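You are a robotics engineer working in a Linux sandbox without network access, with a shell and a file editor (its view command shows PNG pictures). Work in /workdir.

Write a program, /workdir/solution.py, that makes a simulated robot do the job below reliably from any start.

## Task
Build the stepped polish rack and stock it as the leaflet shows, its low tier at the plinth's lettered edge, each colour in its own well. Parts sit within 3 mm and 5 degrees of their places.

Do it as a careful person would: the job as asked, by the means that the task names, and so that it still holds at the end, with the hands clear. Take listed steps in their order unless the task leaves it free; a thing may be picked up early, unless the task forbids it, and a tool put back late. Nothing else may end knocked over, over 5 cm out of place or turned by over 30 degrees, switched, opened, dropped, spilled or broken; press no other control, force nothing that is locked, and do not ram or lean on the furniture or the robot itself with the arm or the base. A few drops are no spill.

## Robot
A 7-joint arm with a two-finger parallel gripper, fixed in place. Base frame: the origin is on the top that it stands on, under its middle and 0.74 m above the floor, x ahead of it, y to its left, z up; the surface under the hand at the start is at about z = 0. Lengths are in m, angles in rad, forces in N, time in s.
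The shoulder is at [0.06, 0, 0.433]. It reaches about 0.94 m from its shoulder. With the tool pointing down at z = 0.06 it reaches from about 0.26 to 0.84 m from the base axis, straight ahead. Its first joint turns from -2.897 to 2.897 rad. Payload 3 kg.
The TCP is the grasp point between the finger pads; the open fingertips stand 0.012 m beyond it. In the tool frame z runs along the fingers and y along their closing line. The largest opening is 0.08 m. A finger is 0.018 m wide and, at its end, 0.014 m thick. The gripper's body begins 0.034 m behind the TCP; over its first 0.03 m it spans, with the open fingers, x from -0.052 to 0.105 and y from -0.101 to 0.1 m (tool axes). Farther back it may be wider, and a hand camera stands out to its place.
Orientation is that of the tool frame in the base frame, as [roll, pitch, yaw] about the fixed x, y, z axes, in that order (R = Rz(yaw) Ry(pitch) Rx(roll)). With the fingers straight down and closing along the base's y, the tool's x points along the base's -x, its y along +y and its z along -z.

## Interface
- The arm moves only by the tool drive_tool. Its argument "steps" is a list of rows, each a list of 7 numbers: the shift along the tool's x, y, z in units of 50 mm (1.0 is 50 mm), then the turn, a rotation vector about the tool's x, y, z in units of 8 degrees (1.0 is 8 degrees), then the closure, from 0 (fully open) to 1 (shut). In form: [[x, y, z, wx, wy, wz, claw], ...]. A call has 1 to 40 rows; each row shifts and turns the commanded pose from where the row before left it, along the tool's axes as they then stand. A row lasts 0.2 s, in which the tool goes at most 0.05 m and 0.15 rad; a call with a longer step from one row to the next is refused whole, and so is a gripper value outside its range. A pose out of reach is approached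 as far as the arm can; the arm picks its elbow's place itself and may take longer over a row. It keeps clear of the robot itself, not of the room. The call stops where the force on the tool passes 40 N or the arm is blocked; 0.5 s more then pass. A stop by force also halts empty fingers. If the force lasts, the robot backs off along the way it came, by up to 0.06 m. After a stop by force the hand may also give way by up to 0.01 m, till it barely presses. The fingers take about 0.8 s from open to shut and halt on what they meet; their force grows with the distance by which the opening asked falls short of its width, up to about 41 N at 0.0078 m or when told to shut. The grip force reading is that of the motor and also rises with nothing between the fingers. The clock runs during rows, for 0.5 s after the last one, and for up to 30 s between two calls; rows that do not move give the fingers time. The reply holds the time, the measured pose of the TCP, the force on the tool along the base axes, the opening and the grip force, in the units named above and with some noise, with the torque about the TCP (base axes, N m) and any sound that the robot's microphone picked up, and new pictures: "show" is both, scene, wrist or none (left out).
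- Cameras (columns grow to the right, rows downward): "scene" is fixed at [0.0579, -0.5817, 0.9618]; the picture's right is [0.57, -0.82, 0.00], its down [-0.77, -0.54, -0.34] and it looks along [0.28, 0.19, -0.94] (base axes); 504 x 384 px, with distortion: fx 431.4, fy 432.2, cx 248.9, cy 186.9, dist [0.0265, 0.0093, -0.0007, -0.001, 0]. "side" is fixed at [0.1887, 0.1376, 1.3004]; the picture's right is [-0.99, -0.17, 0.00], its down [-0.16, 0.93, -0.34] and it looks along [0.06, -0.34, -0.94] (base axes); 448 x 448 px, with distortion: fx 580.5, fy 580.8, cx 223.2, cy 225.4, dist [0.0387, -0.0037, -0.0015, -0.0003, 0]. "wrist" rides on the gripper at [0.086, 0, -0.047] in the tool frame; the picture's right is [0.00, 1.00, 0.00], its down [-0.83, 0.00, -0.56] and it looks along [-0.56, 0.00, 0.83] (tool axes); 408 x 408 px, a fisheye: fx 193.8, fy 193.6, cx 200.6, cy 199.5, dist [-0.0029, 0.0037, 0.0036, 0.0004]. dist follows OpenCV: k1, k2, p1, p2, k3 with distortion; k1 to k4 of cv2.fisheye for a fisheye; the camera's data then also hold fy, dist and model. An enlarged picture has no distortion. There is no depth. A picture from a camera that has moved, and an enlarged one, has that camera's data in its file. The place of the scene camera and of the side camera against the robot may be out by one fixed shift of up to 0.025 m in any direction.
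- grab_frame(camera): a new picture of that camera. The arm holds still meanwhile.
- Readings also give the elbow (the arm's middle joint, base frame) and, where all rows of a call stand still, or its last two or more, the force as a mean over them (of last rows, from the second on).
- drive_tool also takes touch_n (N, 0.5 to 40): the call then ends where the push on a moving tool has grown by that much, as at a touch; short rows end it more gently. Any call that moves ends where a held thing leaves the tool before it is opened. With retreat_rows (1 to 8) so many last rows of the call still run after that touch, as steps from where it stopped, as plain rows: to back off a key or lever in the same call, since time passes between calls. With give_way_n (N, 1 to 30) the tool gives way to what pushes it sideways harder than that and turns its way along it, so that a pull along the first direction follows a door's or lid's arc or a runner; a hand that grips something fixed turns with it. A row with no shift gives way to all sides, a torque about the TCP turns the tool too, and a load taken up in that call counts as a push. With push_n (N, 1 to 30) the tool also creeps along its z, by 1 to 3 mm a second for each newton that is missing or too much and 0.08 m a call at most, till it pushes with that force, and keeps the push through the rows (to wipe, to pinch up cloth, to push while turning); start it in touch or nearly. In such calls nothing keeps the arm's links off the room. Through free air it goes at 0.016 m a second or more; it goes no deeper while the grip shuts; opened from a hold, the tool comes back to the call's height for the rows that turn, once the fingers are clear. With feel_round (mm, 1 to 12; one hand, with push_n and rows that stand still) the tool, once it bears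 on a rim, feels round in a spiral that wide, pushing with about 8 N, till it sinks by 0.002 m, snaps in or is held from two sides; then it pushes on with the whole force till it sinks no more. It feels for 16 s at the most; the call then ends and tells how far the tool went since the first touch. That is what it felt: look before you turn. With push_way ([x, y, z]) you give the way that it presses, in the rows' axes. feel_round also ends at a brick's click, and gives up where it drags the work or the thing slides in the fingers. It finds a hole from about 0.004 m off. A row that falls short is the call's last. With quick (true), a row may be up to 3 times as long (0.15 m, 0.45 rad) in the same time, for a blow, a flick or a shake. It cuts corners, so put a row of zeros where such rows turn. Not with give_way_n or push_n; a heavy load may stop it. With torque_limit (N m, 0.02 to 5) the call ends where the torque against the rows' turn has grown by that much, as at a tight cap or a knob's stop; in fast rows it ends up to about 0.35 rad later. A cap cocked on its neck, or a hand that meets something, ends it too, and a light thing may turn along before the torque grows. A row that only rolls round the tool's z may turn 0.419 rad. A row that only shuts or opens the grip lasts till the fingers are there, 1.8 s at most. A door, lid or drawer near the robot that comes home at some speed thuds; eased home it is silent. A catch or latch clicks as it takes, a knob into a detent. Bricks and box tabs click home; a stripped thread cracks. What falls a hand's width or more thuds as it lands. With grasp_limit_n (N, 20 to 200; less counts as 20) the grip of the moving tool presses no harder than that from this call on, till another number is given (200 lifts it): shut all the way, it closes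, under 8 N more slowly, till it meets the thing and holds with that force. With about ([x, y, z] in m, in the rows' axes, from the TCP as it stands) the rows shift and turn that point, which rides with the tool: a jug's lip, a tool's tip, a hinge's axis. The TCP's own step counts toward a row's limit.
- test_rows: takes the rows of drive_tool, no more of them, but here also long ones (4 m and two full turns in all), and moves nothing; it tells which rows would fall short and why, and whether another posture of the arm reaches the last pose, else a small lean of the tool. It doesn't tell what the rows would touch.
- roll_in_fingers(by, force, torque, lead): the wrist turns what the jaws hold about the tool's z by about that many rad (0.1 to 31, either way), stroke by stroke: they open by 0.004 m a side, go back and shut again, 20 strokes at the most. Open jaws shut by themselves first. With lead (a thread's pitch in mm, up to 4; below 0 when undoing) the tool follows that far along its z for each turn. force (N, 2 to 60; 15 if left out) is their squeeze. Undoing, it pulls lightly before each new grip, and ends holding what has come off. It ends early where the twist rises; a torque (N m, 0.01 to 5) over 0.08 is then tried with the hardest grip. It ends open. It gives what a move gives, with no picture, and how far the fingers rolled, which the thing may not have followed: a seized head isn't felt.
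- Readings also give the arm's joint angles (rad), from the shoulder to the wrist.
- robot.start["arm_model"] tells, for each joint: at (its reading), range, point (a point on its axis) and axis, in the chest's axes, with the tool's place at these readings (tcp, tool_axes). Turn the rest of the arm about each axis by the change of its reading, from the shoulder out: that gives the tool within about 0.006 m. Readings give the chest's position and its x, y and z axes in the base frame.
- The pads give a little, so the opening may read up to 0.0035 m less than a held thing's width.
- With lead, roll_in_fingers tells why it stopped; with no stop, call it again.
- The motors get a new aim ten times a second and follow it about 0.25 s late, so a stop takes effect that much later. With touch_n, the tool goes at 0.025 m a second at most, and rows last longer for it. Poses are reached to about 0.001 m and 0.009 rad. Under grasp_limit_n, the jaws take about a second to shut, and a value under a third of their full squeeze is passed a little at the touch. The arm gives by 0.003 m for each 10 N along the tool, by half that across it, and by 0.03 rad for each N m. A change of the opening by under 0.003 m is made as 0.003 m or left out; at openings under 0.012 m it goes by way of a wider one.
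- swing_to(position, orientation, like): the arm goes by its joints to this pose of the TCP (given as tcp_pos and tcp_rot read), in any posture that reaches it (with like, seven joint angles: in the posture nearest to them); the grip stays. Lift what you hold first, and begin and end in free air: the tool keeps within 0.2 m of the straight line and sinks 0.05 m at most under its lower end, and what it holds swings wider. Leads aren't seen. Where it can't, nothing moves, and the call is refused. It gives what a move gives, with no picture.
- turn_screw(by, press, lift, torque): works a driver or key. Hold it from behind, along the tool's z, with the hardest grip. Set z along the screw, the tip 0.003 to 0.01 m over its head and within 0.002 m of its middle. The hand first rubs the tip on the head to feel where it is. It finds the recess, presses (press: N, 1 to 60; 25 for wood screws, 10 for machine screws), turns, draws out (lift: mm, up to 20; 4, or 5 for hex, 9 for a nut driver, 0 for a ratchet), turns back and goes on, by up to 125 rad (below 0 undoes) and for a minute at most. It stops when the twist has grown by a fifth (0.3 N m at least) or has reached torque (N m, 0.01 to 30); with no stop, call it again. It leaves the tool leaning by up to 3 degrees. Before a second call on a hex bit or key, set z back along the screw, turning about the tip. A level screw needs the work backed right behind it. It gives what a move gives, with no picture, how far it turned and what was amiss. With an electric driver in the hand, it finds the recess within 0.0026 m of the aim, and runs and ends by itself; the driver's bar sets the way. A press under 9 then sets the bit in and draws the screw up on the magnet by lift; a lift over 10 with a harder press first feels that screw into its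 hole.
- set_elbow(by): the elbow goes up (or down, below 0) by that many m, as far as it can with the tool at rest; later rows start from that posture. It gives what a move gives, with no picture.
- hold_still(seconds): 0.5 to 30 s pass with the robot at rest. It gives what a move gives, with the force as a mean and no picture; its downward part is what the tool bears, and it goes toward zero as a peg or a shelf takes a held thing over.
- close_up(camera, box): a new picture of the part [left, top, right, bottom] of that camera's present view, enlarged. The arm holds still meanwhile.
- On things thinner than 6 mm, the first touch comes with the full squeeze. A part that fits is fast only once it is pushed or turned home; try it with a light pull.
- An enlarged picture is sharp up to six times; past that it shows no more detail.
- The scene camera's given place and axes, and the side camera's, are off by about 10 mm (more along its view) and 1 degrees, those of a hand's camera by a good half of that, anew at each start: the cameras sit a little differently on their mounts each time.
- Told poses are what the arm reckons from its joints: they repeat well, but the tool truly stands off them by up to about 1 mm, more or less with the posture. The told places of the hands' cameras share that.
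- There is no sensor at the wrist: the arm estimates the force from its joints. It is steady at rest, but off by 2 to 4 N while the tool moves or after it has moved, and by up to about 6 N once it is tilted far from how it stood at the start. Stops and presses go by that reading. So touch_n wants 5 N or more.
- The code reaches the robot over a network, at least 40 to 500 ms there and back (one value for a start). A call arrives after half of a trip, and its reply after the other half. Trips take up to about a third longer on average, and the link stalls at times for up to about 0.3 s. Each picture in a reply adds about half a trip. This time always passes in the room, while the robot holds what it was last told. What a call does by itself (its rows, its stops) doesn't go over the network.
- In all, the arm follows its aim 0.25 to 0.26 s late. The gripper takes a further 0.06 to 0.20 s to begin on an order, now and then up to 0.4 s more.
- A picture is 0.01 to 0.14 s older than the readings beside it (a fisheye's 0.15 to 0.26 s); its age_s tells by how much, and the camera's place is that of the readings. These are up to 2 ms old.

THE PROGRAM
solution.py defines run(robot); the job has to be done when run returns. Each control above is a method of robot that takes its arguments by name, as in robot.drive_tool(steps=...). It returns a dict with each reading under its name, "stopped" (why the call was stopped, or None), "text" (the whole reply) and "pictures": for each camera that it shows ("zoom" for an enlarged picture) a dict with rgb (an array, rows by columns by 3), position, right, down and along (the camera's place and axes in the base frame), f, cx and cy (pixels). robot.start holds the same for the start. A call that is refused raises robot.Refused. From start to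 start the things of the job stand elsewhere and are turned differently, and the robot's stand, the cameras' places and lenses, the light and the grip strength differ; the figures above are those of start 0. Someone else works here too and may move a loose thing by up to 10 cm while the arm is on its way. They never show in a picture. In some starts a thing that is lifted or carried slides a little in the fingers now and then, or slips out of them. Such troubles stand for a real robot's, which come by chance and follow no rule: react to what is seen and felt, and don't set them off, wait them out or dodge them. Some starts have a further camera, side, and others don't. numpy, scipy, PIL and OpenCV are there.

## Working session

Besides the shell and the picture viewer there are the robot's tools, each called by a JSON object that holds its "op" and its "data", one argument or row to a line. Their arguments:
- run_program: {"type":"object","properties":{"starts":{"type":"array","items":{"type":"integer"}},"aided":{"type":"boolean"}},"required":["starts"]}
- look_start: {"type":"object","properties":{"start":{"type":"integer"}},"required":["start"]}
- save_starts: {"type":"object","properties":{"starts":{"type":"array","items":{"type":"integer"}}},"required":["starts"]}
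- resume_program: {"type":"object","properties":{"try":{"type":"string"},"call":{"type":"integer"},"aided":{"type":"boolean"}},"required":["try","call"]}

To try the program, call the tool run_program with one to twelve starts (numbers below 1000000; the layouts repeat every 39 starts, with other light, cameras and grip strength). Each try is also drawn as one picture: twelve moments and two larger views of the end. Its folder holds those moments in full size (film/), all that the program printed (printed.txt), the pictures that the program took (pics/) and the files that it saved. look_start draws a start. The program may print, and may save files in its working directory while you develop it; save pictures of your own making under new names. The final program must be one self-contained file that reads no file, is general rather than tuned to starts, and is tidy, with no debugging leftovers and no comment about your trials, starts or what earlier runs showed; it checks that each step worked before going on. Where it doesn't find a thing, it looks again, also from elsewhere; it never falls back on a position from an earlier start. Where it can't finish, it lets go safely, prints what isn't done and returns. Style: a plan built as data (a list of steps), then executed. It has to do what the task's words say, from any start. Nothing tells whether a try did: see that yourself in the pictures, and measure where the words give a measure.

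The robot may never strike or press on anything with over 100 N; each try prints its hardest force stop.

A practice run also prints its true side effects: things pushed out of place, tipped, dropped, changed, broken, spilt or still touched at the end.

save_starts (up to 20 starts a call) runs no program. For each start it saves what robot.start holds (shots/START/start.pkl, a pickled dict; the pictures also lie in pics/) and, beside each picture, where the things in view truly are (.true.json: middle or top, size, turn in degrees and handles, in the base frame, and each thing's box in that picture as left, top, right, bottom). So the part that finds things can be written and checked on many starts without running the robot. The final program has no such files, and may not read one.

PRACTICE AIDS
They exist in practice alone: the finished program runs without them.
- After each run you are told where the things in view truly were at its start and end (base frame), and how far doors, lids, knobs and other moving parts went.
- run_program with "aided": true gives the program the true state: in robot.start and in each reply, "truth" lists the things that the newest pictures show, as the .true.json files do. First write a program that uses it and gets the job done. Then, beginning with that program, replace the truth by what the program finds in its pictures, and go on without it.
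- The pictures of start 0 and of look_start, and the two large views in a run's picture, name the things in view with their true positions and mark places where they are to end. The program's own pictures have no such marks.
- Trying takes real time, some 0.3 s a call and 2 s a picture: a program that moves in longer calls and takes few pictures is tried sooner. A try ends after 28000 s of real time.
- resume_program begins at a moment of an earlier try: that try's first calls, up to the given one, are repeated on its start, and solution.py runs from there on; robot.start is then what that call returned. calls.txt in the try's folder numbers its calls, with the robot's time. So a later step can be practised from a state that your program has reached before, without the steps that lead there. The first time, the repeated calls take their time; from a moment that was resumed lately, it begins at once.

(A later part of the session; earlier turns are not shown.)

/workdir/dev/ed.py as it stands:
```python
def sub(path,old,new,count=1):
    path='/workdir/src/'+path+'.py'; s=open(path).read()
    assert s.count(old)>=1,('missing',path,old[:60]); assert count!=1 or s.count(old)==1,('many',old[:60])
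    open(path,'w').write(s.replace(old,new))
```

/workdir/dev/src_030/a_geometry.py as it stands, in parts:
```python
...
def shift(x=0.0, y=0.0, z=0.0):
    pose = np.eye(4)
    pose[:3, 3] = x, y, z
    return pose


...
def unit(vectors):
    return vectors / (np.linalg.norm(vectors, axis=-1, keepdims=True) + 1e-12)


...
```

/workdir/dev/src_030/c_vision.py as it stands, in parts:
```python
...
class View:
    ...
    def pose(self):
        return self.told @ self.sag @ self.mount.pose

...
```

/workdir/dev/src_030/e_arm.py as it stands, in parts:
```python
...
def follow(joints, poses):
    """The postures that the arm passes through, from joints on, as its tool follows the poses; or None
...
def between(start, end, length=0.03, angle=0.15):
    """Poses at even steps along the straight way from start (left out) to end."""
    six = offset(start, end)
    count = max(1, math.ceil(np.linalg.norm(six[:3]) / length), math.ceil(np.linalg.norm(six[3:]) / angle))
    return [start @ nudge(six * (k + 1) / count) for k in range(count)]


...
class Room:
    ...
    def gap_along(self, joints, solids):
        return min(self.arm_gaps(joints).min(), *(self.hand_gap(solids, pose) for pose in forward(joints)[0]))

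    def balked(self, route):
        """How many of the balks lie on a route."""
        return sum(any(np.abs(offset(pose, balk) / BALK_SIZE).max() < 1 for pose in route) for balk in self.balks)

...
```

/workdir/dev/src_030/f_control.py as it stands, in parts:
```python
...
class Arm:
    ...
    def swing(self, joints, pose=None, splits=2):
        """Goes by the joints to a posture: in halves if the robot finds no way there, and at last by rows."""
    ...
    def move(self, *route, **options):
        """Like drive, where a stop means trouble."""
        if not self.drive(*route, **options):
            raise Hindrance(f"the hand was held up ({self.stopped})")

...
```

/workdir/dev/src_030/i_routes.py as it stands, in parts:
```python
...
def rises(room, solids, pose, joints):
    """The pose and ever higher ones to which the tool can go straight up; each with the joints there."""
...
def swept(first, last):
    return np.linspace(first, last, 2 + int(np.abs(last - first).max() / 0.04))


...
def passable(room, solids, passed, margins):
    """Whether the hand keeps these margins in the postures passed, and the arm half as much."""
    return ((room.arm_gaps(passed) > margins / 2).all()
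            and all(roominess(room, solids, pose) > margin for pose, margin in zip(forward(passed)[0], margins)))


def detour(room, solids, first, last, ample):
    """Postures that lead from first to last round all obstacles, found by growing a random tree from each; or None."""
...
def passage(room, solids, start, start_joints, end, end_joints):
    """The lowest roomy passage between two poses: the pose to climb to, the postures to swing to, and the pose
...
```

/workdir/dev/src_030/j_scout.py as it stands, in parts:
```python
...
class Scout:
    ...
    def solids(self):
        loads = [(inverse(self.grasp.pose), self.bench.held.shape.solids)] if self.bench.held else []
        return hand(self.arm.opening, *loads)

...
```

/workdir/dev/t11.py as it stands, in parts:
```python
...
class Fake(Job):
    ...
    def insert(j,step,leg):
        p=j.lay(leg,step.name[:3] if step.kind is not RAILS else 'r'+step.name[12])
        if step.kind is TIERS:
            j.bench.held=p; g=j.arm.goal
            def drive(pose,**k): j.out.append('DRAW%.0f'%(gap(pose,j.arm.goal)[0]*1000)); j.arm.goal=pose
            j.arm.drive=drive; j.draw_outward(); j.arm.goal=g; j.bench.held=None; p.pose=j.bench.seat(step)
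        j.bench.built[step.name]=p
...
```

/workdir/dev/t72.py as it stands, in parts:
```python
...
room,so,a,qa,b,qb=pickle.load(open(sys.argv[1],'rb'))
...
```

```bash
cd /workdir && cat src/k_job*
```

```text
# ---------------------------------------------------------------- the job

TOUCH = 7
ATTEMPTS, ROUNDS = 6, 6
NEAREST, LEAST_ENTRY = 0.255, 3 * MM
PECKS = [(0, 0), (0, 0), (0.8, 0), (-0.8, 0), (0, 0.8), (0, -0.8), (2, 0), (-2, 0), (0, 1.8), (0, -1.8)]
SLIPS = ([(drop, 0, 0, twist) for twist in (0, -4, 4, -8, 8, -13, 13) for drop in (0, 3, 7, 12, 18, 24)]
         + [(0, stray, 0, 0) for stray in (-6, 6, -12, 12)] + [(0, 0, roll, 0) for roll in (-5, 5, -10, 10)])
SETTING_DOWN = [(0, [0 * EZ, 0.025 * EZ, 0.045 * EZ])]


class Job(Scout):
    """Carries out the steps of the plan."""

    def __init__(self, robot):
        super().__init__(robot)
        self.step = self.taken = None

    # ---- handling one part

    def take(self, kind, transfer):
        arm, bench, part, grasp = self.arm, self.bench, transfer.part, transfer.grasp
        part.pose = transfer.take.pose
        arm.set_fingers(grasp.opening)
        self.travel(along(transfer.take.way, part.pose @ grasp.pose)[-1], transfer.take.joints)
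        views = arm.look(carry(part.pose, kind.marks), 0.08)
        if not bench.confirm(part, views):
            raise Trouble("the part is not where it was")
        bench.review(views[:1], part)
        if bench.missing():
            bench.discover(views, part.place, 0.25, sure=0.6)
        route = along(transfer.take.way, part.pose @ grasp.pose)
        if bench.room(part).hand_gap(hand(grasp.opening), route[0]) < -MM:
            bench.balks.append(route[0])
            raise Trouble("the part has shifted")
        arm.move(backed_off(route[0]))
        if not (arm.drive(backed_off(route[0], 0.007), stride=0.005, touch_n=TOUCH) and arm.drive(route[0], stride=0.002, touch_n=TOUCH)):
            arm.move(backed_off(arm.pose, MM))
        if gap(arm.goal, route[0])[0] > grasp.spare + 0.5 * MM:
            bench.balks.append(route[0])
            raise Trouble("the fingers met something")
        arm.set_fingers(0)
        if not max(grasp.width - 0.006, 0.0007) < arm.opening < grasp.width + 0.003:
            bench.balks.append(route[0])
            bench.lose(part)
            arm.set_fingers(grasp.opening)
            raise Trouble("the fingers did not close on the part")
        bench.pick_up(part)
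        self.taken = grasp.settled.pose @ shift(*offset(route[0], arm.goal)[:3] * (1, 0, 1))
        self.grasp, arm.holding = replace(grasp.settled, pose=self.taken), arm.opening
        arm.move(route[1], stride=0.006)
        arm.move(route[2])

    def measure_grip(self, kind, points=()):
        """Finds how the part sits in the fingers, however it has slid; gives the views, which also cover the points.
        The pads centre the part, so what it seems to lie off their middle goes into the camera's calibration."""
        arm, bench, part = self.arm, self.bench, self.bench.held
        views = arm.look([*carry(arm.pose @ inverse(self.grasp.pose), kind.marks), *points])
        tool, rolls = views[0].tool, kind is RAILS and self.grasp.rough
        play, loose = np.maximum(kind.play, 3 * rolls), (1, 0, 1, kind is RAILS, 1, rolls)
        jaws = Solids([(tool, [slab(0.009, arm.opening / 2, (-0.034, 0.011))])])

        def slip_of(pose):
            return offset(np.eye(4), inverse(tool) @ pose @ self.taken)

        def fitted(pose, reaches):
            body = Body(part.shape if rolls else part.shape.close, tool @ nudge(slip_of(pose) * loose) @ inverse(self.taken))
            fit([Freedom([body], tool, spread((2, 0.7, 2.5), play))], views, bench.bodies, reaches)
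            return body

        best, merit = None, -math.inf
        for drop, stray, *angles in SLIPS:
            doubt = 0.004 * drop + 0.015 * abs(stray) + sum((0.2 + 0.005 * abs(angle)) / ease for angle, ease in zip(angles, play) if angle)
            if 0.9 - doubt > merit:
                slipped = shift(*drop * MM * downhill(tool)) @ tool @ shift(stray * MM) @ turn(np.r_[angles, 0] * DEG)
                body = fitted(slipped @ inverse(self.grasp.pose), (4, 2.5, 1.5, 1))
                doubt += jaws.gap_to(part.shape.body, body.pose) > 0
                best, merit = max((best, merit), (body, body.support - doubt), key=lambda pair: pair[1])
        body = fitted(best.pose, (2.5, 1.5, 1, 0.7))
        aside = slip_of(body.pose)[1]
        arm.mount.pose = shift(x=-aside * (body.support > 0.7)) @ arm.mount.pose
        part.pose, part.support = shift(*-aside * tool[:3, 1]) @ body.pose, body.support
        self.grasp.pose = inverse(part.pose) @ tool
        return views

    def lower(self, goal, clearance):
        """Brings the tool over a goal and down till the part touches, or the hand nearly does;
        tells how far short of the goal it stays."""
        arm, room, bare = self.arm, self.bench.room(), hand(self.arm.opening)
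        over = shift(z=clearance) @ goal
        arm.move(shift(z=max(0, arm.goal[2, 3] - over[2, 3])) @ over, over, stride=0.008)
        ends = [shift(z=z) @ goal for z in np.arange(-0.006, clearance, 0.5 * MM)]
        arm.drive(next((end for end in ends if room.hand_gap(bare, end) > 0.7 * MM), over), stride=0.003, touch_n=TOUCH)
        return arm.pose[2, 3] - goal[2, 3]

    def let_go(self):
        """Opens the fingers and draws them back; the part counts as lost till it is seen again."""
        self.arm.set_fingers(self.grasp.opening)
        self.give_up_part(lingers=True)
        self.arm.move(backed_off(self.arm.goal), stride=0.01)

    def give_up_part(self, lingers):
        bench = self.bench
        bench.held.pose = self.arm.pose @ inverse(self.grasp.pose)
        bench.lose(bench.held, lingers)
        bench.held = None

    def peck(self, step, twin):
        """Lowers the held part, turned as one of its twins, into its holes; looks afresh before each try."""
        arm, bench, kind, waiting = self.arm, self.bench, step.kind, self.arm.goal
        for aside in PECKS:
            mouths = [carry(bench.built[host].pose, point) + kind.depth * EZ for host, point, _ in step.mates]
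            bench.measure_rack(self.measure_grip(kind, mouths), step.hosts, bench.held)
            if bench.rack_lost:
                raise Trouble("the rack is not where it was")
            seat = bench.seat(step) @ twin
            short = self.lower(seat @ shift(*np.array(aside) * MM) @ self.grasp.pose, kind.depth + 0.005)
            if self.is_in(kind, seat, short):
                return arm.move(shift(z=0.7 * MM) @ arm.goal)
            cramped = not arm.stopped and short > kind.depth - LEAST_ENTRY
            arm.move(shift(z=waiting[2, 3] - arm.goal[2, 3]) @ arm.goal, waiting, stride=0.008)
            if cramped:
                break
        self.grasp.rough = True
        raise Trouble("the part does not go in")

    def is_in(self, kind, seat, short):
        """Whether the lowered part is in its holes. Unless it touched at just their depth, it may have turned in the
        fingers instead, and a look has to tell. Where the hand had to stop high, it may still fall a little."""
        touched = bool(self.arm.stopped)
        allowed = 3 * MM if touched else kind.depth - LEAST_ENTRY
        if short > allowed or (touched and abs(short) < 1.5 * MM):
            return short < allowed
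        self.measure_grip(kind)
        off = carry(self.bench.held.pose, kind.marks) - carry(seat, kind.marks)
        say("   is_in", touched, "%.1f" % (short * 1000), off[0] * 1000, off[-1] * 1000)
        return np.abs(off[:, :2]).max() < 3.5 * MM and -4.5 * MM < off[:, 2].min() and off[:, 2].max() < np.clip(short, 0, 0.005) + 4.5 * MM

    def set_down(self, kind, leg):
        part = self.bench.held
        self.travel(along(leg.way, leg.pose @ self.grasp.pose)[-1], leg.joints)
        self.measure_grip(kind)
        self.lower(leg.pose @ self.grasp.pose, 0.018)
        self.let_go()
        self.bench.loose.append(Body(part.shape, at_rest(kind, leg.pose), part.colour, astray=True))

    def insert(self, step, leg):
        kind, part = step.kind, self.bench.held
        self.travel(along(leg.way, leg.pose @ self.grasp.pose)[-1], leg.joints)
        self.peck(step, inverse(self.bench.seat(step)) @ leg.pose)
        if kind is TIERS:
            self.draw_outward()
        release = self.arm.goal
        self.let_go()
        for _ in range(3):
            if self.check_seat(step, part).lean < 3.5 * DEG or kind is not RAILS:
                break
            self.straighten(release)

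    def check_seat(self, step, part):
        """Looks from just above whether the part that was let go is in its seat; gives it as it shows there."""
        arm, bench = self.arm, self.bench
        arm.move(shift(z=0.02) @ arm.goal)
        aslant = shift(*-0.03 * bench.built["plinth"].pose[:3, 1]) @ arm.goal
        passed = follow(arm.joints, between(arm.goal, aslant, 0.01))
        if step.kind is RAILS and passed is not None and bench.room().gap_along(passed, self.solids()) > 0.008:
            arm.move(aslant)
        views = arm.look(carry(part.pose, step.kind.marks) if step.kind is RAILS else ())
        bench.measure_rack(views, step.hosts, part)
        seated = self.note_seated(step, views)
        if not seated:
            bench.built.pop(step.name, None)
            bench.shaken = True
            raise Trouble("the part does not sit right")
        return seated

    def straighten(self, release):
        """Pinches a part that leans in its seat upright, from the pose in which it was let go."""
        arm = self.arm
        arm.move(shift(z=0.02) @ backed_off(release), backed_off(release))
        if arm.drive(shift(z=MM) @ release, stride=0.004, touch_n=TOUCH):
            arm.set_fingers(0)
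            arm.set_fingers(self.grasp.opening)
        arm.move(backed_off(arm.goal), stride=0.01)

    def draw_outward(self):
        """Slides the rack a little away from the robot, by the tier in the hand, if it is too near to be stocked."""
        arm, bench = self.arm, self.bench
        plinth, start = bench.built["plinth"], arm.goal
        outward, back = (bench.held.place - SHOULDER) * (1, 1, 0), plinth.pose[:3, 1]
        way = shift(*back * min(NEAREST - np.linalg.norm(outward), bench.leeway))
        others = bench.room(*bench.built.values()).things
        if (way[:3, 3] @ unit(outward) > 0.008 and unit(outward) @ back > 0.7
                and others.gap_to(PLINTH.body, way @ plinth.pose) > 0.005):
            arm.drive(way @ start, stride=0.004, touch_n=3 * TOUCH)
            moved = (arm.goal - start)[:3, 3]
            bench.leeway -= np.linalg.norm(moved)
            bench.place_rack(shift(*moved) @ plinth.pose)

    # ---- working through the plan

    def resting_places(self, kind, stances):
        """Where a part may be set down: a rail across the top tier, a side on the plinth, others where tiers have lain."""
        bench, shape = self.bench, kind.shape
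        if kind is RAILS:
            spots = [bench.built["top tier"].pose @ level(x, 0.013, TIER_TOP + BAR_RADIUS, math.pi / 2) for x in (-0.07, 0.023, 0.07)]
            return [spot @ stance for spot in spots for stance in stances]
        if kind is SIDES:
            spots = [bench.built["plinth"].pose @ shift(x, 0, PLINTH_TOP) for x in (0, -0.02, 0.02)]
        else:
            lain = [b.pose for b in bench.vacated + bench.loose if b.shape is TIER and not b.astray]
            ends = max(itertools.combinations(lain, 2), key=lambda pair: gap(*pair)[0], default=())
            spots = [shift(*share * (ends[1] - ends[0])[:3, 3]) @ ends[0] for share in np.linspace(0, 1, 7)] if ends else lain
        return [spot @ shape.lowered(stance @ shift(*-shape.middle)) for spot in spots for stance in stances]

    def stages(self, step, part):
        """Where a step's part may be brought: to its seat, or else to resting places that are ever further from it."""
        bench, kind, shape = self.bench, step.kind, step.kind.shape
        things = Solids([(b.pose, b.shape.solids) for b in bench.bodies + bench.fixtures if b is not part and b.shape is not shape.holder])
        stages = [Stage([bench.seat(step)], ways_in(step, bench.seat(step)), SLACK * (kind is RAILS))]
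        for stances in kind.stances:
            poses = [pose for pose in self.resting_places(kind, stances) if things.gap_to(shape.body, shift(z=0.005) @ pose) > 0.003]
            stages.append(Stage(poses, SETTING_DOWN, 3 * SLACK * (kind is RAILS)))
        return stages

    def put(self, step, leg):
        return self.set_down(step.kind, leg) if leg.way is SETTING_DOWN[0][1] else self.insert(step, leg)

    def go_on_with_held(self, step):
        """Fits the part that is still in the hand, or else sets it down."""
        kind, room = step.kind, self.bench.room()
        for stage in self.stages(step, self.bench.held)[self.grasp.rough:]:
            options = legs(kind, self.grasp, alike(kind, stage.poses), stage.ways, room, max(stage.slack, SLACK))
            leg = best_leg(options, self.grasp, room, self.arm.joints)
            if leg:
                return self.put(step, leg)
        raise Impasse("there is no place for the part")

    def attempt(self, step):
        """Brings the step's part a stage further: into the rack, or to where it can be taken better."""
        bench, kind = self.bench, step.kind
        if not bench.built:
            self.find_front(self.survey())
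        if bench.rack_lost:
            self.search_rack()
        if bench.held:
            return self.go_on_with_held(step)
        if step.sort in bench.missing():
            return self.search(step)
        if bench.shaken:
            return self.inspect()
        parts = [b for b in bench.loose if (b.shape, b.colour) == step.sort]
        for group in [[b] for b in parts if b.astray] + [[b for b in parts if not b.astray]]:
            rooms = {part: bench.room(part) for part in group}
            transfer = rooms and next_transfer(kind, rooms, self.stages(step, group[0]), self.arm.joints)
            if transfer:
                self.take(kind, transfer)
                return self.put(step, transfer.put)
        for part in parts:
            if part.astray:
                bench.doubt(part)
                raise Absence("there is no way to take the part as it seems to lie")
        raise Impasse("there is no way to take the part")

    def recover(self):
        """Takes the hand back if it met trouble close to something, and notes a part that it has lost."""
        try:
            if roominess(self.bench.room(), self.solids(), self.arm.goal) < 0.012:
                self.arm.drive(backed_off(self.arm.goal, 0.03), stride=0.01, touch_n=2 * TOUCH)
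        except Trouble as trouble:
            print(trouble)
        if self.bench.held and self.arm.holding is None:
            self.give_up_part(lingers=False)
            self.bench.shaken = True

    def persist(self, name, action, done):
        """Repeats an action till its aim is reached or it has met too much trouble."""
        troubles = 0
        for _ in range(3 * ATTEMPTS):
            if done() or troubles >= ATTEMPTS:
                break
            try:
                action()
            except Trouble as trouble:
                print(f"{name}: {trouble}")
                troubles += trouble.weight
                self.recover()

    def empty_hand(self):
        """Sets a held part down on a resting place, or else lowers it till it touches and lets go."""
        arm = self.arm
        self.grasp.rough = True
        try:
            self.go_on_with_held(self.step)
        except Trouble:
            if arm.holding is None:
                raise
            arm.drive(shift(z=-self.solids().underside(arm.goal)) @ arm.goal, stride=0.005, touch_n=TOUCH)
            self.let_go()

    def perform(self, step):
        self.step = step
        self.persist(step.name, lambda: self.attempt(step), lambda: step not in self.ready())
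        self.persist(step.name, self.empty_hand, lambda: not self.bench.held)

    def withdraw(self):
        """Lifts the hand well clear of everything."""
        arm = self.arm
        arm.drive(rises(self.bench.room(), self.solids(), arm.goal, arm.joints)[:4][-1][0])

    def left_to_do(self):
        return [step for step in PLAN if step.name not in self.bench.built]

    def ready(self):
        return [step for step in self.left_to_do() if all(name in self.bench.built for name in step.needs)]


def run(robot):
    job = Job(robot)
    for count in range(ROUNDS):
        open_steps = job.left_to_do()
        for step in open_steps:
            job.perform(step)
        if count and job.left_to_do() == open_steps:
            break
        if not job.left_to_do():
            job.bench.shaken = True
            job.persist("last look", job.inspect, lambda: not job.bench.shaken)
        if not job.left_to_do():
            break
    job.withdraw()
    print("Not done: " + ", ".join(step.name for step in job.left_to_do()) if job.left_to_do() else "The rack is built and stocked.")
```

```bash
cd /workdir && cat src/h_bench*
```

```text
# ---------------------------------------------------------------- what is known of the work place

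# For each shape: how many there are, the least score in a sweep and the least support of a fit.
STOCK = {PLINTH: (1, 0.4, 0.7), LEAFLET: (1, 0.3, 0.7), TIER: (3, 0.55, 0.62), SIDE: (2, 0.65, 0.5), RAIL: (3, 0.85, 0.33),
         BOTTLE: (1, 0.5, 0.45)}
UNSEEN = Body(Shape("unseen", [slab(1, 1, (0, 0.15))]), np.eye(4))
SORTS = [(shape, "") for shape in STOCK if shape is not BOTTLE] + [(BOTTLE, colour) for row in COLOURS for colour in row]


class Bench:
    """The things that have been seen: loose ones, the one in hand, and by name those that make up the rack."""

    def __init__(self):
        self.loose, self.held, self.built = [], None, {}
        self.fixtures, self.vacated, self.balks, self.phantoms, self.ghosts = [], [], [], [], []
        self.last_seen = {}
        self.rack_lost, self.shaken, self.leeway = False, False, 0.04
        self.white = np.full(3, 170.0)
        self.ground = [np.array([0.39, 0.0, 0.0])]

    @property
    def bodies(self):
        return self.loose + list(self.built.values())

    def all_of(self, shape, colour=""):
        return [b for b in self.bodies + [self.held] if b and b.shape is shape and b.colour == colour]

    def missing(self):
        return [sort for sort in SORTS if len(self.all_of(*sort)) < STOCK[sort[0]][0]]

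    def room(self, *without):
        self.ghosts = [b for b in self.ghosts if (b.shape, b.colour) in self.missing()]
        return Room([b for b in self.bodies + self.fixtures + self.ghosts if b not in without], self.ground, self.balks)

    def lose(self, body, lingers=True):
        """Forgets where a thing is. Till it is found again the arm keeps off its last place, if it may linger there."""
        self.last_seen[body.shape, body.colour] = body.place
        self.ghosts = [b for b in self.ghosts if (b.shape, b.colour) in self.missing()] + [replace(body)] * lingers
        self.loose = [b for b in self.loose if b is not body]
        self.built = {name: b for name, b in self.built.items() if b is not body}

    def doubt(self, body):
        """Forgets a thing that may have been an illusion; the same is not believed a third time."""
        self.phantoms.append(body)
        self.lose(body)

    def keep_landmarks(self):
        """Forgets all but the plinth and the tiers, to find it afresh; meanwhile the arm keeps off the leaflet."""
        for leaflet in self.all_of(LEAFLET):
            self.lose(leaflet)
        self.loose = [b for b in self.loose if b.shape in (PLINTH, TIER)]

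    def pick_up(self, part):
        self.loose.remove(part)
        self.held = part
        self.fixtures += part.holders
        if part.pose[2, 2] > 0.99 and not part.astray:
            self.vacated.append(Body(part.shape, part.pose))

    # ---- the rack

    def seat(self, step):
        """Where a step's part belongs, going by its hosts."""
        targets = np.array([carry(self.built[host].pose, point) for host, point, _ in step.mates])
        own = np.array([point for _, _, point in step.mates])
        yaw = yaw_of(self.built[step.hosts[0]].pose)
        if len(own) > 1:
            yaw = math.atan2(*(targets[1] - targets[0])[1::-1]) - math.atan2(*(own[1] - own[0])[1::-1])
        return level(*targets.mean(0), yaw) @ shift(*-own.mean(0))

    def seated(self, step, views):
        """The step's part if the views show it in its seat, where it may lean within its play; or None."""
        seat, kind = self.seat(step), step.kind
        mouth = shift(z=kind.depth / 2)
        scene = [b for b in self.bodies if b is not self.built.get(step.name)]
        tried = [Body(kind.shape, seat @ mouth @ turn(EX * lean * DEG) @ inverse(mouth), step.colour) for lean in kind.wobble]
        for body in tried:
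            fit([Freedom([body], body.pose @ mouth, spread((1, 0.8, 0.7), (2.5, 1.5, 1)))], views, scene, (3, 2, 1.5, 1, 0.7))
        part = max(tried, key=lambda body: body.support)
        off = np.linalg.norm(offset(seat @ mouth, part.pose @ mouth)[:3] * (1, 1, 0.6))
        say("   seated?", step.name, offset(seat, part.pose) * 1000, "%.2f %.0f" % (part.support, part.evidence))
        there = part.support > (0.55 if kind is RAILS else 0.38 if step.colour else 0.45) and off < 2.5 * MM and part.lean < (4 + max(kind.wobble)) * DEG
        return part if there and (not step.colour or colour_share(part, views, scene, self.white) > 0.1) else None

    def half_seated(self, step, views):
        """Bodies that the views may show caught on their way into the seat, by one end or by both."""
        seat, kind = self.seat(step), step.kind
        slopes = circle(kind.depth / 2 / kind.shape.corners[:, :2].max(), 0, 4)
        catches = [shift(z=kind.depth)] + [shift(z=kind.depth / 2) @ turn(slope) for slope in slopes]
        bodies = [Body(kind.shape, seat @ catch, step.colour, astray=True) for catch in catches]
        views = [view.unexplained(self.bodies) for view in views]
        for body in bodies:
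            fit([upright(body, 3, 4)], views, self.bodies, (5, 4, 2.5, 1.5, 1))
        return bodies

    def place_rack(self, pose):
        for name, body in self.built.items():
            body.pose = level(*pose[:2, 3], 0, yaw_of(pose)) @ shift(*HOMES[name])

    def fit_rack(self, views, leeway, reaches):
        """Fits the rack as one piece; tells what share of its edges then show, or one half if too few should."""
        plinth, rack = self.built["plinth"], [b for b in self.built.values() if b.shape in (PLINTH, SIDE, TIER)]
        self.place_rack(plinth.pose)
        freedom = Freedom(rack, plinth.pose, spread((leeway, leeway, 0.6), (0.03, 0.03, leeway / 3)))
        fit([freedom], views, self.bodies, reaches)
        for name, body in self.built.items():
            body.pose = plinth.pose @ shift(*HOMES[name])
        return (10 + sum(b.support * b.evidence for b in rack)) / (20 + sum(b.evidence for b in rack))

    def measure_rack(self, views, hosts=(), part=None):
        """Finds the rack near its known place, past a part in front of it, and the hosts within their play;
        notes if it is not there."""
        views = [view.screened(part.pose, part.shape) if part else view for view in views]
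        before = self.built["plinth"].pose
        share = self.fit_rack(views, 1, (2.5, 1.5, 1))
        if share < 0.65:
            near = self.built["plinth"].pose
            wider = self.fit_rack(views, 5, (8, 6, 4, 2.5, 1.5, 1))
            if wider > max(share + 0.1, 0.55):
                share = wider
            else:
                self.place_rack(near)
        say("   rack share %.2f of %.0f" % (share, sum(b.evidence for b in self.built.values() if b.shape in (PLINTH, SIDE, TIER))))
        self.rack_lost = share < 0.45
        if self.rack_lost:
            self.place_rack(before)
        elif hosts:
            fit([upright(self.built[name], (0.5, 0.5, 0.2), (0.1, 0.1, 0.3)) for name in hosts], views, self.bodies, (1.5, 1, 0.7, 0.7))

    def find_rack(self, views):
        """Looks for the rack, as far as it is built, all round its last place."""
        self.measure_rack(views)
        if self.rack_lost:
            before = self.built["plinth"].pose
            whole = Shape("rack", [solid + HOMES[name] for name, b in self.built.items() for solid in b.shape.screens])
            for name, body in self.built.items():
                whole.include(body.shape, HOMES[name])
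            for pose, _ in Chart(wide(views), before[:3, 3], 0.2, self.white).sweep(whole, np.eye(4), "", 4):
                self.place_rack(min((pose @ end for end in spins(2)), key=lambda pose: gap(before, pose)[1]))
                self.measure_rack(views)
                if not self.rack_lost:
                    self.ground += list(carry(self.built["plinth"].pose, PLINTH.corners))
                    return
            self.place_rack(before)

    # ---- loose things

    def settle(self, shape, colour, pose, views):
        """The body that fits the views best near a pose, on the top or on a tray."""
        scene = [b for b in self.bodies if np.linalg.norm(b.place - pose[:3, 3]) < 0.3]
        strays = {RAIL: (0, -6, 6), LEAFLET: (0, -7, 7, -14, 14)}.get(shape, (0,))
        ends = spins(2) if shape is TIER else [shift(stray * MM) for stray in strays]
        floors = [TRAY_FLOOR] if shape is RAIL and pose[2, 2] > 0.9 else [0, TRAY_FLOOR]
        tried = [Body(shape, shape.lowered(pose, floor) @ end, colour) for floor in floors for end in ends]
        for body in tried:
            fit([upright(body, (4, 4, 0.3), (0.05, 0.05, 3))], views, scene + body.holders, (5, 4, 2.5, 1.5, 1))
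        return max(tried, key=lambda body: body.support)

    def refitted(self, part, shape, views, reaches):
        """A copy of a loose part, fitted afresh to the views."""
        scene = [b for b in self.bodies if b is not part] + part.holders
        floors = [0, TRAY_FLOOR] if part.shape is BOTTLE and not part.views else [part.shape.underside(part.pose)]
        tilt = 2 if part.astray and part.shape is RAIL else 0.1
        leeway = (4, 3) if part.views else ((4, 4, 0.5), (tilt, tilt, 3))
        strays = (0, -0.006, 0.006, -0.012, 0.012) if shape is RAIL.close else (0,)
        tried = [Body(shape, shape.lowered(part.pose, floor) @ shift(stray), part.colour) for floor in floors for stray in strays]
        for body in tried:
            fit([upright(body, *leeway)], views + list(part.views), scene, reaches)
            body.pose = shape.lowered(body.pose, max(0, shape.underside(body.pose)))
            judge(body, views, scene + [body])
        return max(tried, key=lambda body: body.support - 10 * np.linalg.norm((body.place - part.place)[:2]))

    def confirm(self, part, views):
        """Fits a part to near views; tells whether it is there, and forgets it if not."""
        body = self.refitted(part, part.shape.close if part.lean < 0.5 else part.shape, views, (6, 4, 2.5, 1.5, 1, 0.7))
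        others = [b for b in self.bodies if b is not part]
        there = body.support > 0.4 and (not part.colour or colour_share(body, views, others, self.white) > 0.1)
        say("   confirm", (body.place - part.place) * 1000, "%.2f" % body.support, part.colour and "%.2f" % colour_share(body, views, others, self.white))
        if there:
            part.pose = body.pose
        else:
            self.doubt(part)
        return there

    def review(self, views, but=None):
        """Checks the loose things near the camera and forgets those that the views show to be gone."""
        for part in [b for b in self.loose if b.shape is not LEAFLET and b is not but]:
            if any(np.linalg.norm((part.place - view.pose[:3, 3])[:2]) < 0.2 for view in views):
                body = self.refitted(part, part.shape, views, (4, 2.5, 1.5))
                say("   review", part.shape.name, part.colour, (body.place - part.place) * 1000, "%.2f %.0f" % (body.support, body.evidence))
                if body.support < 0.25 and body.evidence > 0.3 * len(part.shape.samples):
                    self.lose(part)

    def admit(self, body, views, least_support):
        """Takes a body for a missing thing, if it is a good likeness and nothing else is known to be there."""
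        disproved = sum(b.shape is body.shape and np.linalg.norm(b.place - body.place) < 0.008 for b in self.phantoms) > 1
        averted = body.shape is LEAFLET and unit(body.pose[:2, 1]) @ body.pose[:2, 3] < 0.3
        if (body.support > least_support and (body.shape, body.colour) in self.missing() and not disproved and not averted
                and not overlap(body, self.bodies) and (not body.colour or colour_share(body, views, self.bodies, self.white) > 0.15)):
            self.loose.append(body)

    def discover(self, views, centre, reach, sorts=SORTS, sure=0.0):
        """Adds the missing things that the views show resting in their usual way within reach of a centre."""
        sorts = [sort for sort in self.missing() if sort in sorts]
        chart = Chart(wide(views), centre, reach, self.white, 0.27 if (LEAFLET, "") in sorts else 0.14)
        for shape, colour in sorts:
            count, least_score, least_support = STOCK[shape]
            found = [(score, self.settle(shape, colour, pose, views)) for rest in shape.rests
                     for pose, score in chart.sweep(shape, rest, colour, count + 1) if score > 0.75 * least_score]
            for score, body in sorted(found, key=lambda pair: -pair[0] - pair[1].support):
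                self.admit(body, views, max(least_support + max(0, least_score - score), sure))

    def rummage(self, views, centre, reach, sort):
        """Bodies of a sort that the views may show within reach of a centre, however they lie or lean; the likeliest first."""
        (shape, colour), clue = sort, sort[0].clue
        scene = [b for b in self.bodies if np.linalg.norm((b.place - centre)[:2]) < reach + 0.15]
        solids = Solids([(b.pose, b.shape.screens) for b in scene])
        top = max([0.06] + [carry(b.pose, b.shape.corners)[:, 2].max() + 0.02 for b in scene if b.shape in (TIER, SIDE)])
        views = [view.unexplained(scene) for view in views]
        chart = Chart(wide(views), centre, reach, self.white, 0.11, scene)
        guesses = [guess for lean in clue.leans for floor in np.arange(-0.004, top, 0.012 if clue is shape else 0.008)
                   for guess in chart.sweep(clue, clue.lowered(lean @ shift(*-clue.middle), floor), colour, 2)]

        def plausible(body, leeway):
            depth = min(shape.underside(body.pose), solids.gap_to(Solids([(np.eye(4), shape.screens)]), body.pose))
            return -leeway < depth < 0.016 + leeway and not overlap(body, scene)

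        bodies, begun = [], []
        for pose, score in sorted(guesses, key=lambda guess: -guess[1]):
            ends = carry(pose, clue.corners)
            if len(bodies) > 160 or any(np.linalg.norm(ends - other, axis=1).max() < 0.012 for other in begun):
                continue
            begun.append(ends)
            for body in (Body(shape, pose @ setting, colour, astray=True) for setting in shape.settings):
                if plausible(body, 0.012):
                    fit([upright(body, 5, 8)], views, scene, (6, 5, 4, 2.5, 1.5, 1))
                    bodies.append(body)
                    body.rank, body.score = len(begun), score  # DEV
        return sorted((body for body in bodies if plausible(body, 0.005)), key=lambda body: -body.merit)

    def add_landmarks(self, view):
        """Adds the plinth and the tiers that one view shows, however far off the camera's told pose is."""
        chart = Chart([view], view.pose[:3, 3], 0.42, self.white)
        for shape, floor in ((PLINTH, 0), (TIER, TRAY_FLOOR)):
            count, least_score, least_support = STOCK[shape]
            for pose, score in chart.sweep(shape, np.eye(4), "", count):
                body = Body(shape, shift(z=floor) @ pose)
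                if score > least_score and (shape, "") in self.missing() and not overlap(body, self.bodies):
                    trial = Body(shape, body.pose)
                    fit([upright(trial, (10, 10, 12), (1, 1, 3))], [view], (), (6, 4, 2.5, 1.5, 1))
                    if trial.support > least_support:
                        self.loose.append(body)

    def calibrate(self, views, mount, reaches):
        """Finds how the camera sits on the hand from the plinth and the tiers, and what white looks like."""
        marks = [b for b in self.bodies if b.shape in (PLINTH, TIER)]
        for body in marks:
            body.pose = level(*body.pose[:2, 3], 0 if body.shape is PLINTH else TRAY_FLOOR, yaw_of(body.pose))
        fit([upright(b, (20, 20, 0.3 if b.shape is PLINTH else 2), (0.05, 0.05, 5)) for b in marks], views, self.bodies, reaches, mount)
        spots = [carry(b.pose, (x, y, TIER_TOP)) for b in self.all_of(TIER) for x in (-0.07, -0.0235, 0.0235, 0.07) for y in (-0.006, 0.006)]
        if spots:
            shown = [view.colours(view.pixels(np.array(spots)))[view.sees(np.array(spots), self.bodies)] for view in views]
            self.white = np.median(np.vstack(shown + [self.white]), 0)
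```

```bash
cd /workdir && cat > /tmp/e1.py <<'EOF'
import sys; sys.path.insert(0,'/workdir/dev')
from ed import sub
sub('i_routes', '''    """The pose and ever higher ones to which the tool can go straight up; each with the joints there."""
    found = [(pose, joints)]
    near = min(room.gap_along(joints[None], solids), 0.01)
    for height in (0.025, 0.05, 0.08, 0.12, 0.17, 0.23):
        passed = follow(found[-1][1], between(found[-1][0], shift(z=height) @ pose, 0.02))
        if passed is None or passed[-1, 3] > max(FOLDED, joints[3]) or room.gap_along(passed, solids) < near - MM:
            break
        found.append((shift(z=height) @ pose, passed[-1]))
    return found
''', '''    """Ever longer routes that lead up from a pose, and outward where straight up is barred; each with the joints at its end."""
    near, outward = min(room.gap_along(joints[None], solids), 0.01), unit((pose[:3, 3] - SHOULDER) * (1, 1, 0))

    def extended(route, last, step):
        higher = shift(*step) @ route[-1]
        passed = None if room.balked([higher]) else follow(last, between(route[-1], higher, 0.02))
        if passed is not None and passed[-1, 3] <= max(FOLDED, joints[3]) and room.gap_along(passed, solids) > near - MM:
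            return route + [higher], passed[-1]
        return None

    found = [([pose], joints)]
    for rise in (0.01, 0.015, 0.025, 0.03, 0.04, 0.05, 0.06):
        longer = extended(*found[-1], rise * EZ) or extended(*found[-1], rise * (EZ + 1.5 * outward))
        if not longer:
            break
        found.append(longer)
    return found
''')
sub('i_routes', '''    """The lowest roomy passage between two poses: the pose to climb to, the postures to swing to, and the pose
    at the last of these."""''', '''    """The lowest roomy passage between two poses: the route to climb, the postures to swing to, and the route
    down from the last of these."""''')
sub('i_routes', '''        for (here, first), (there, last) in ((climbs[i], descents[j]) for i, j in pairs):
            passed = swept(first, last)
            if passable(room, solids, passed, np.full(len(passed), ample)):
                return here, [last], there
        (here, first), (there, last) = climbs[:3][-1], descents[:3][-1]
        stops = detour(room, solids, first, last, ample)
        if stops:
            return here, stops, there
''', '''        for (up, first), (down, last) in ((climbs[i], descents[j]) for i, j in pairs):
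            passed = swept(first, last)
            if passable(room, solids, passed, np.full(len(passed), ample)):
                return up, [last], down[::-1]
        (up, first), (down, last) = climbs[:4][-1], descents[:4][-1]
        stops = detour(room, solids, first, last, ample)
        if stops:
            return up, stops, down[::-1]
''')
sub('j_scout', '''        arm = self.arm
        try:
            here, stops, there = passage(self.bench.room(), self.solids(), arm.goal, arm.joints, pose, joints)
            arm.move(here)
            for stop in stops[:-1]:
                arm.swing(stop)
            arm.swing(stops[-1], there)
            arm.move(pose, stride=0.015)
        except Hindrance:
            self.bench.balks.append(pose)
            raise
''', '''        """Goes to a pose and posture; if that fails, notes whether the way up or the pose is to be avoided."""
        arm, climbing = self.arm, False
        try:
            up, stops, down = passage(self.bench.room(), self.solids(), arm.goal, arm.joints, pose, joints)
            climbing = True
            arm.move(*up)
            climbing = False
            for stop in stops[:-1]:
                arm.swing(stop)
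            arm.swing(stops[-1], down[0])
            arm.move(*down, stride=0.015)
        except Hindrance:
            self.bench.balks.append(shift(z=0.02) @ arm.goal if climbing else pose)
            raise
''')
sub('k_job', '''arm.drive(rises(self.bench.room(), self.solids(), arm.goal, arm.joints)[:4][-1][0])''', '''arm.drive(*rises(self.bench.room(), self.solids(), arm.goal, arm.joints)[:5][-1][0])''')
EOF
python3 /tmp/e1.py; cat dev/t11.py; cat dev/t66.py; cat dev/t72.py; cat dev/t61.py; cat dev/t48.py
```

```text
from lab import *
import time
def bench_for(s):
    B=Bench(); T=true_bodies(s); pl=[b for b in T if b.shape is PLINTH][0]
    B.built['plinth']=pl; B.loose=[b for b in T if b is not pl]
    cols=iter("red orange yellow green teal blue purple pink black".split())
    for b in B.loose:
        if b.shape is BOTTLE: b.colour=next(cols)
    rot=s in (10,21,28,30)
    r=[b for b in T if b.shape is RAIL]; far=max(r,key=lambda b:b.place[0])
    B.loose.append(Body(LEAFLET,(level(.49,.21,.004,-45*DEG) if rot else level(.505,far.place[1]+.08,.004,-90*DEG))@LEAFLET.rests[0]))
    d=unit((pl.place-SHOULDER)*(1,1,0)); pl.pose=shift(*d*float(os.environ.get('PUSH',0))*MM)@pl.pose
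    B.ground+=[p for b in T for p in carry(b.pose,b.shape.corners)]
    return B
class Fake(Job):
    def __init__(j,B,verbose):
        j.bench=B; j.out=[]; j.verbose=verbose; j.moved=[]; j.grasp=None
        class A: pass
        j.arm=A(); j.arm.joints=np.array([-.3,-.3,0,2.68,0,.76,0]); j.arm.goal=forward(j.arm.joints)[0][0]; j.arm.opening=.08; j.arm.holding=None
    def go(j,pose,joints):
        room,so=j.bench.room(),j.solids()
        try: r=passage(room,so,j.arm.goal,j.arm.joints,pose,joints)
        except Hindrance:
            j.bench.balks.append(pose); j.out.append('HIND')
            if os.environ.get('DUMP'): import pickle; pickle.dump((room,so,j.arm.goal,j.arm.joints,pose,joints),open(os.environ['DUMP'],'wb')); os._exit(0)
            raise
        first=[q for p,q in rises(room,so,j.arm.goal,j.arm.joints) if gap(p,r[0])[0]<1e-6][0]; st=[first]+r[1]; c=room.gap_along(np.vstack([swept(a,b) for a,b in zip(st,st[1:])]),so)
        j.arm.goal,j.arm.joints=pose,joints
        return '%d%s'%(c*1000,'p'*(len(r[1])-1)),c
    def take(j,kind,tr):
        j.arm.opening=tr.grasp.opening; j.c1=j.go(along(tr.take.way,tr.take.pose@tr.grasp.pose)[-1],tr.take.joints); j.tr=tr
        j.bench.pick_up(tr.part); j.grasp=replace(tr.grasp.settled); j.arm.opening=tr.grasp.width
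    def lay(j,leg,name):
        tr=j.tr; g=j.grasp; c2=j.go(along(leg.way,leg.pose@g.pose)[-1],leg.joints)
        hg=[j.bench.room().hand_gap(hand(g.opening),l.pose@g.pose)*1000 for l in (tr.take,leg)]
        if j.verbose or tr.cost>5 or min(hg)<2 or min(j.c1[1],c2[1])<.010 or name[0]=='R':
            j.out.append('%s:%.1f+%.1f+%.1f/w%d,%d°/%d,%d/%s,%s'%(name+('[%.0f,%.1f]'%(g.pose[0,3]*1000,g.pose[2,3]*1000-34.5) if g.width<.005 else ''),g.cost,tr.take.cost,tr.put.cost,g.width*1000,round(math.degrees(math.acos(min(1,-g.pose[2,2])))),*hg,j.c1[0],c2[0]))
        p=j.bench.held; j.bench.held=None; p.pose=leg.pose; return p
    def set_down(j,kind,leg): p=j.lay(leg,'R'); j.bench.loose.append(p); p.astray=True; p.pose=at_rest(kind,leg.pose)
    def insert(j,step,leg):
        p=j.lay(leg,step.name[:3] if step.kind is not RAILS else 'r'+step.name[12])
        if step.kind is TIERS:
            j.bench.held=p; g=j.arm.goal
            def drive(pose,**k): j.out.append('DRAW%.0f'%(gap(pose,j.arm.goal)[0]*1000)); j.arm.goal=pose
            j.arm.drive=drive; j.draw_outward(); j.arm.goal=g; j.bench.held=None; p.pose=j.bench.seat(step)
        j.bench.built[step.name]=p
def simulate(s,verbose=False,B=None,steps=PLAN):
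    B=B or bench_for(s); t0=time.time(); j=Fake(B,verbose); j.search=lambda sort:None
    for step in steps:
        parts=[b for b in B.loose if (b.shape,b.colour)==step.sort]
        if not parts: continue
        try:
            for _ in range(6):
                try: j.attempt(step)
                except Hindrance: pass
                if step.name in B.built: break
            else: raise Trouble
        except Trouble:
            j.out.append(step.name+':FAIL'); p=B.held or parts[0]; B.held=None; p.pose=B.seat(step); B.loose=[b for b in B.loose if b is not p]; B.built[step.name]=p
    print(s,'%.0fs'%(time.time()-t0),' '.join(j.out),flush=True)
if __name__=='__main__':
    for s in map(int,sys.argv[1:]): simulate(s,verbose=len(sys.argv)<3)
"""t66.py SEED... : plan fuzzed layouts"""
from t11 import *
def fuzzed(seed):
    rng=np.random.default_rng(seed); s=int(rng.integers(39)); B=bench_for(s); rot=s in (10,21,28,30)
    F=turn(EZ*45*DEG) if rot else np.eye(4)
    G=[b for b in B.loose if b.shape in (TIER,SIDE)]; pl=B.built['plinth']; R=[b for b in B.loose if b.shape is RAIL]; O=[b for b in B.loose if b.shape is BOTTLE]
    ti=sorted([b for b in G if b.shape is TIER],key=lambda b:(inverse(F)@b.pose)[0,3])
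    G0=[b.pose for b in G]; p0=pl.pose; c=ti[2].pose[:3,3]*(1,1,0); y0=wrap(yaw_of(inverse(F)@ti[0].pose)*2+math.pi)/2
    stand=Solids([(np.eye(4),[box((-.2,.148),(-.132,.217),(0,.1))])])
    for _ in range(1000):
        M=shift(*c+F[:3,:3]@(rng.uniform(-.012,.006),rng.uniform(-.02,.02),0))@turn(EZ*(np.clip(rng.normal(0,6),-14,14)*DEG-y0))@shift(*-c)
        for b,p in zip(G,G0): b.pose=M@p
        pl.pose=level(*p0[:3,3]+F[:3,:3]@(rng.uniform(-.02,.02),rng.uniform(-.015,.015),0),rng.uniform(-math.pi,math.pi) if rng.random()<.6 else yaw_of(F)-math.pi/2+rng.normal(0,.1))
        S=lambda L:Solids([(b.pose,b.shape.solids) for b in L]); x=(inverse(F)@pl.pose)[0,3]
        if (.3<x<.368 and S(G).gap_to(PLINTH.body,pl.pose)>.028 and S(R).gap_to(PLINTH.body,pl.pose,.1)>.045 and S(O).gap_to(PLINTH.body,pl.pose)>.012 and stand.gap_to(PLINTH.body,pl.pose)>.01
            and stand.gap_to(TIER.body,ti[0].pose)>.008 and (rot or .181<ti[0].pose[0,3]<.205) and (inverse(F)@np.c_[carry(pl.pose,PLINTH.corners),np.ones(8)].T)[0].max()<.49): break
    else: return fuzzed(seed+100000)
    for b in B.bodies:
        if b.shape is not LEAFLET: b.pose=shift(*rng.normal(0,.0006,3))@b.pose
    B.ground=[B.ground[0]]+[p for b in B.bodies if b.shape is not LEAFLET for p in carry(b.pose,b.shape.corners)]
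    return '%d/L%d pl(%.0f,%.0f,%.0f°) t(%.0f,%.0f,%.0f°)'%(seed,s,*pl.pose[:2,3]*1000,yaw_of(pl.pose)/DEG,*ti[0].pose[:2,3]*1000,yaw_of(ti[0].pose)/DEG),B
if __name__=='__main__':
    for seed in map(int,sys.argv[1:]):
        name,B=fuzzed(seed); simulate(name,False,B)
from t11 import *
import pickle
room,so,a,qa,b,qb=pickle.load(open(sys.argv[1],'rb'))
for p,q in ((a,qa),(b,qb)):
    print('pose',p[:3,3]*1000,'z',p[:3,2],'x',p[:3,0],q)
    for pose,j in rises(room,so,p,q): print('  ',pose[2,3]*1000,j,'hand %.1f room %.1f arm %.1f'%(room.hand_gap(so,pose)*1000,roominess(room,so,pose)*1000,room.arm_gaps(j)[0]*1000))
    for h in (.01,.025,.05):
        f=follow(q,between(p,shift(z=h)@p,.02)); print('   up',h,None if f is None else (f[-1],room.arm_gaps(f)*1000,room.hand_gap(so,shift(z=h)@p)*1000))
"""t61.py RUN:STATE : why the usual grasps can't be planned"""
from t11 import *
import st
run,n=sys.argv[1].split(':'); J=st.state(run,int(n)); B=J.bench; j=Fake(B,True)
step=[s for s in PLAN if s.name not in B.built][0]; kind=step.kind
for part in [b for b in B.loose if (b.shape,b.colour)==step.sort]:
    room=B.room(part); print(part.place*1000)
    for g in kind.grasps:
        tool=part.pose@g.pose; bare=hand(g.opening)
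        a,b=room.hand_gap(bare,tool),room.hand_gap(bare,backed_off(tool))
        tk=legs(kind,g,[part.pose],ways_out(kind,part.place),room)
        bl=best_leg(tk,g,room,j.arm.joints) if tk else None
        P=postures(tool); ag=room.arm_gaps(P[::5]).max() if len(P) else -1
        stg=j.stages(step,part)
        pu=[legs(kind,g,alike(kind,s.poses),s.ways,room,s.slack) for s in stg[:2]]
        if min(a,b)>-.003: print('w%d'%(g.width*1000),g.pose[:3,2],g.pose[:3,3]*1000,'R' if g.rough else '','gaps %.1f %.1f'%(a*1000,b*1000),'legs',len(tk),'armgap %.1f'%(ag*1000),'take',bl and round(bl.cost,1),'puts',[len(p) for p in pu],bl and [bool(best_leg(p,g,room,bl.joints)) for p in pu])
"""t48.py RUN:STATE ... : replan offline from a saved state"""
from t11 import *
import st
for a in sys.argv[1:]:
    run,n=a.split(':'); B=st.state(run,int(n)).bench
    step=[s for s in PLAN if s.name not in B.built][0]
    for b in B.loose:
        if b.astray and b.shape is TIER and b.pose[2,2]<0 and 'start24' not in run: b.pose=b.pose@TIER.settings[2]
    simulate(a,True,B,[step])
```

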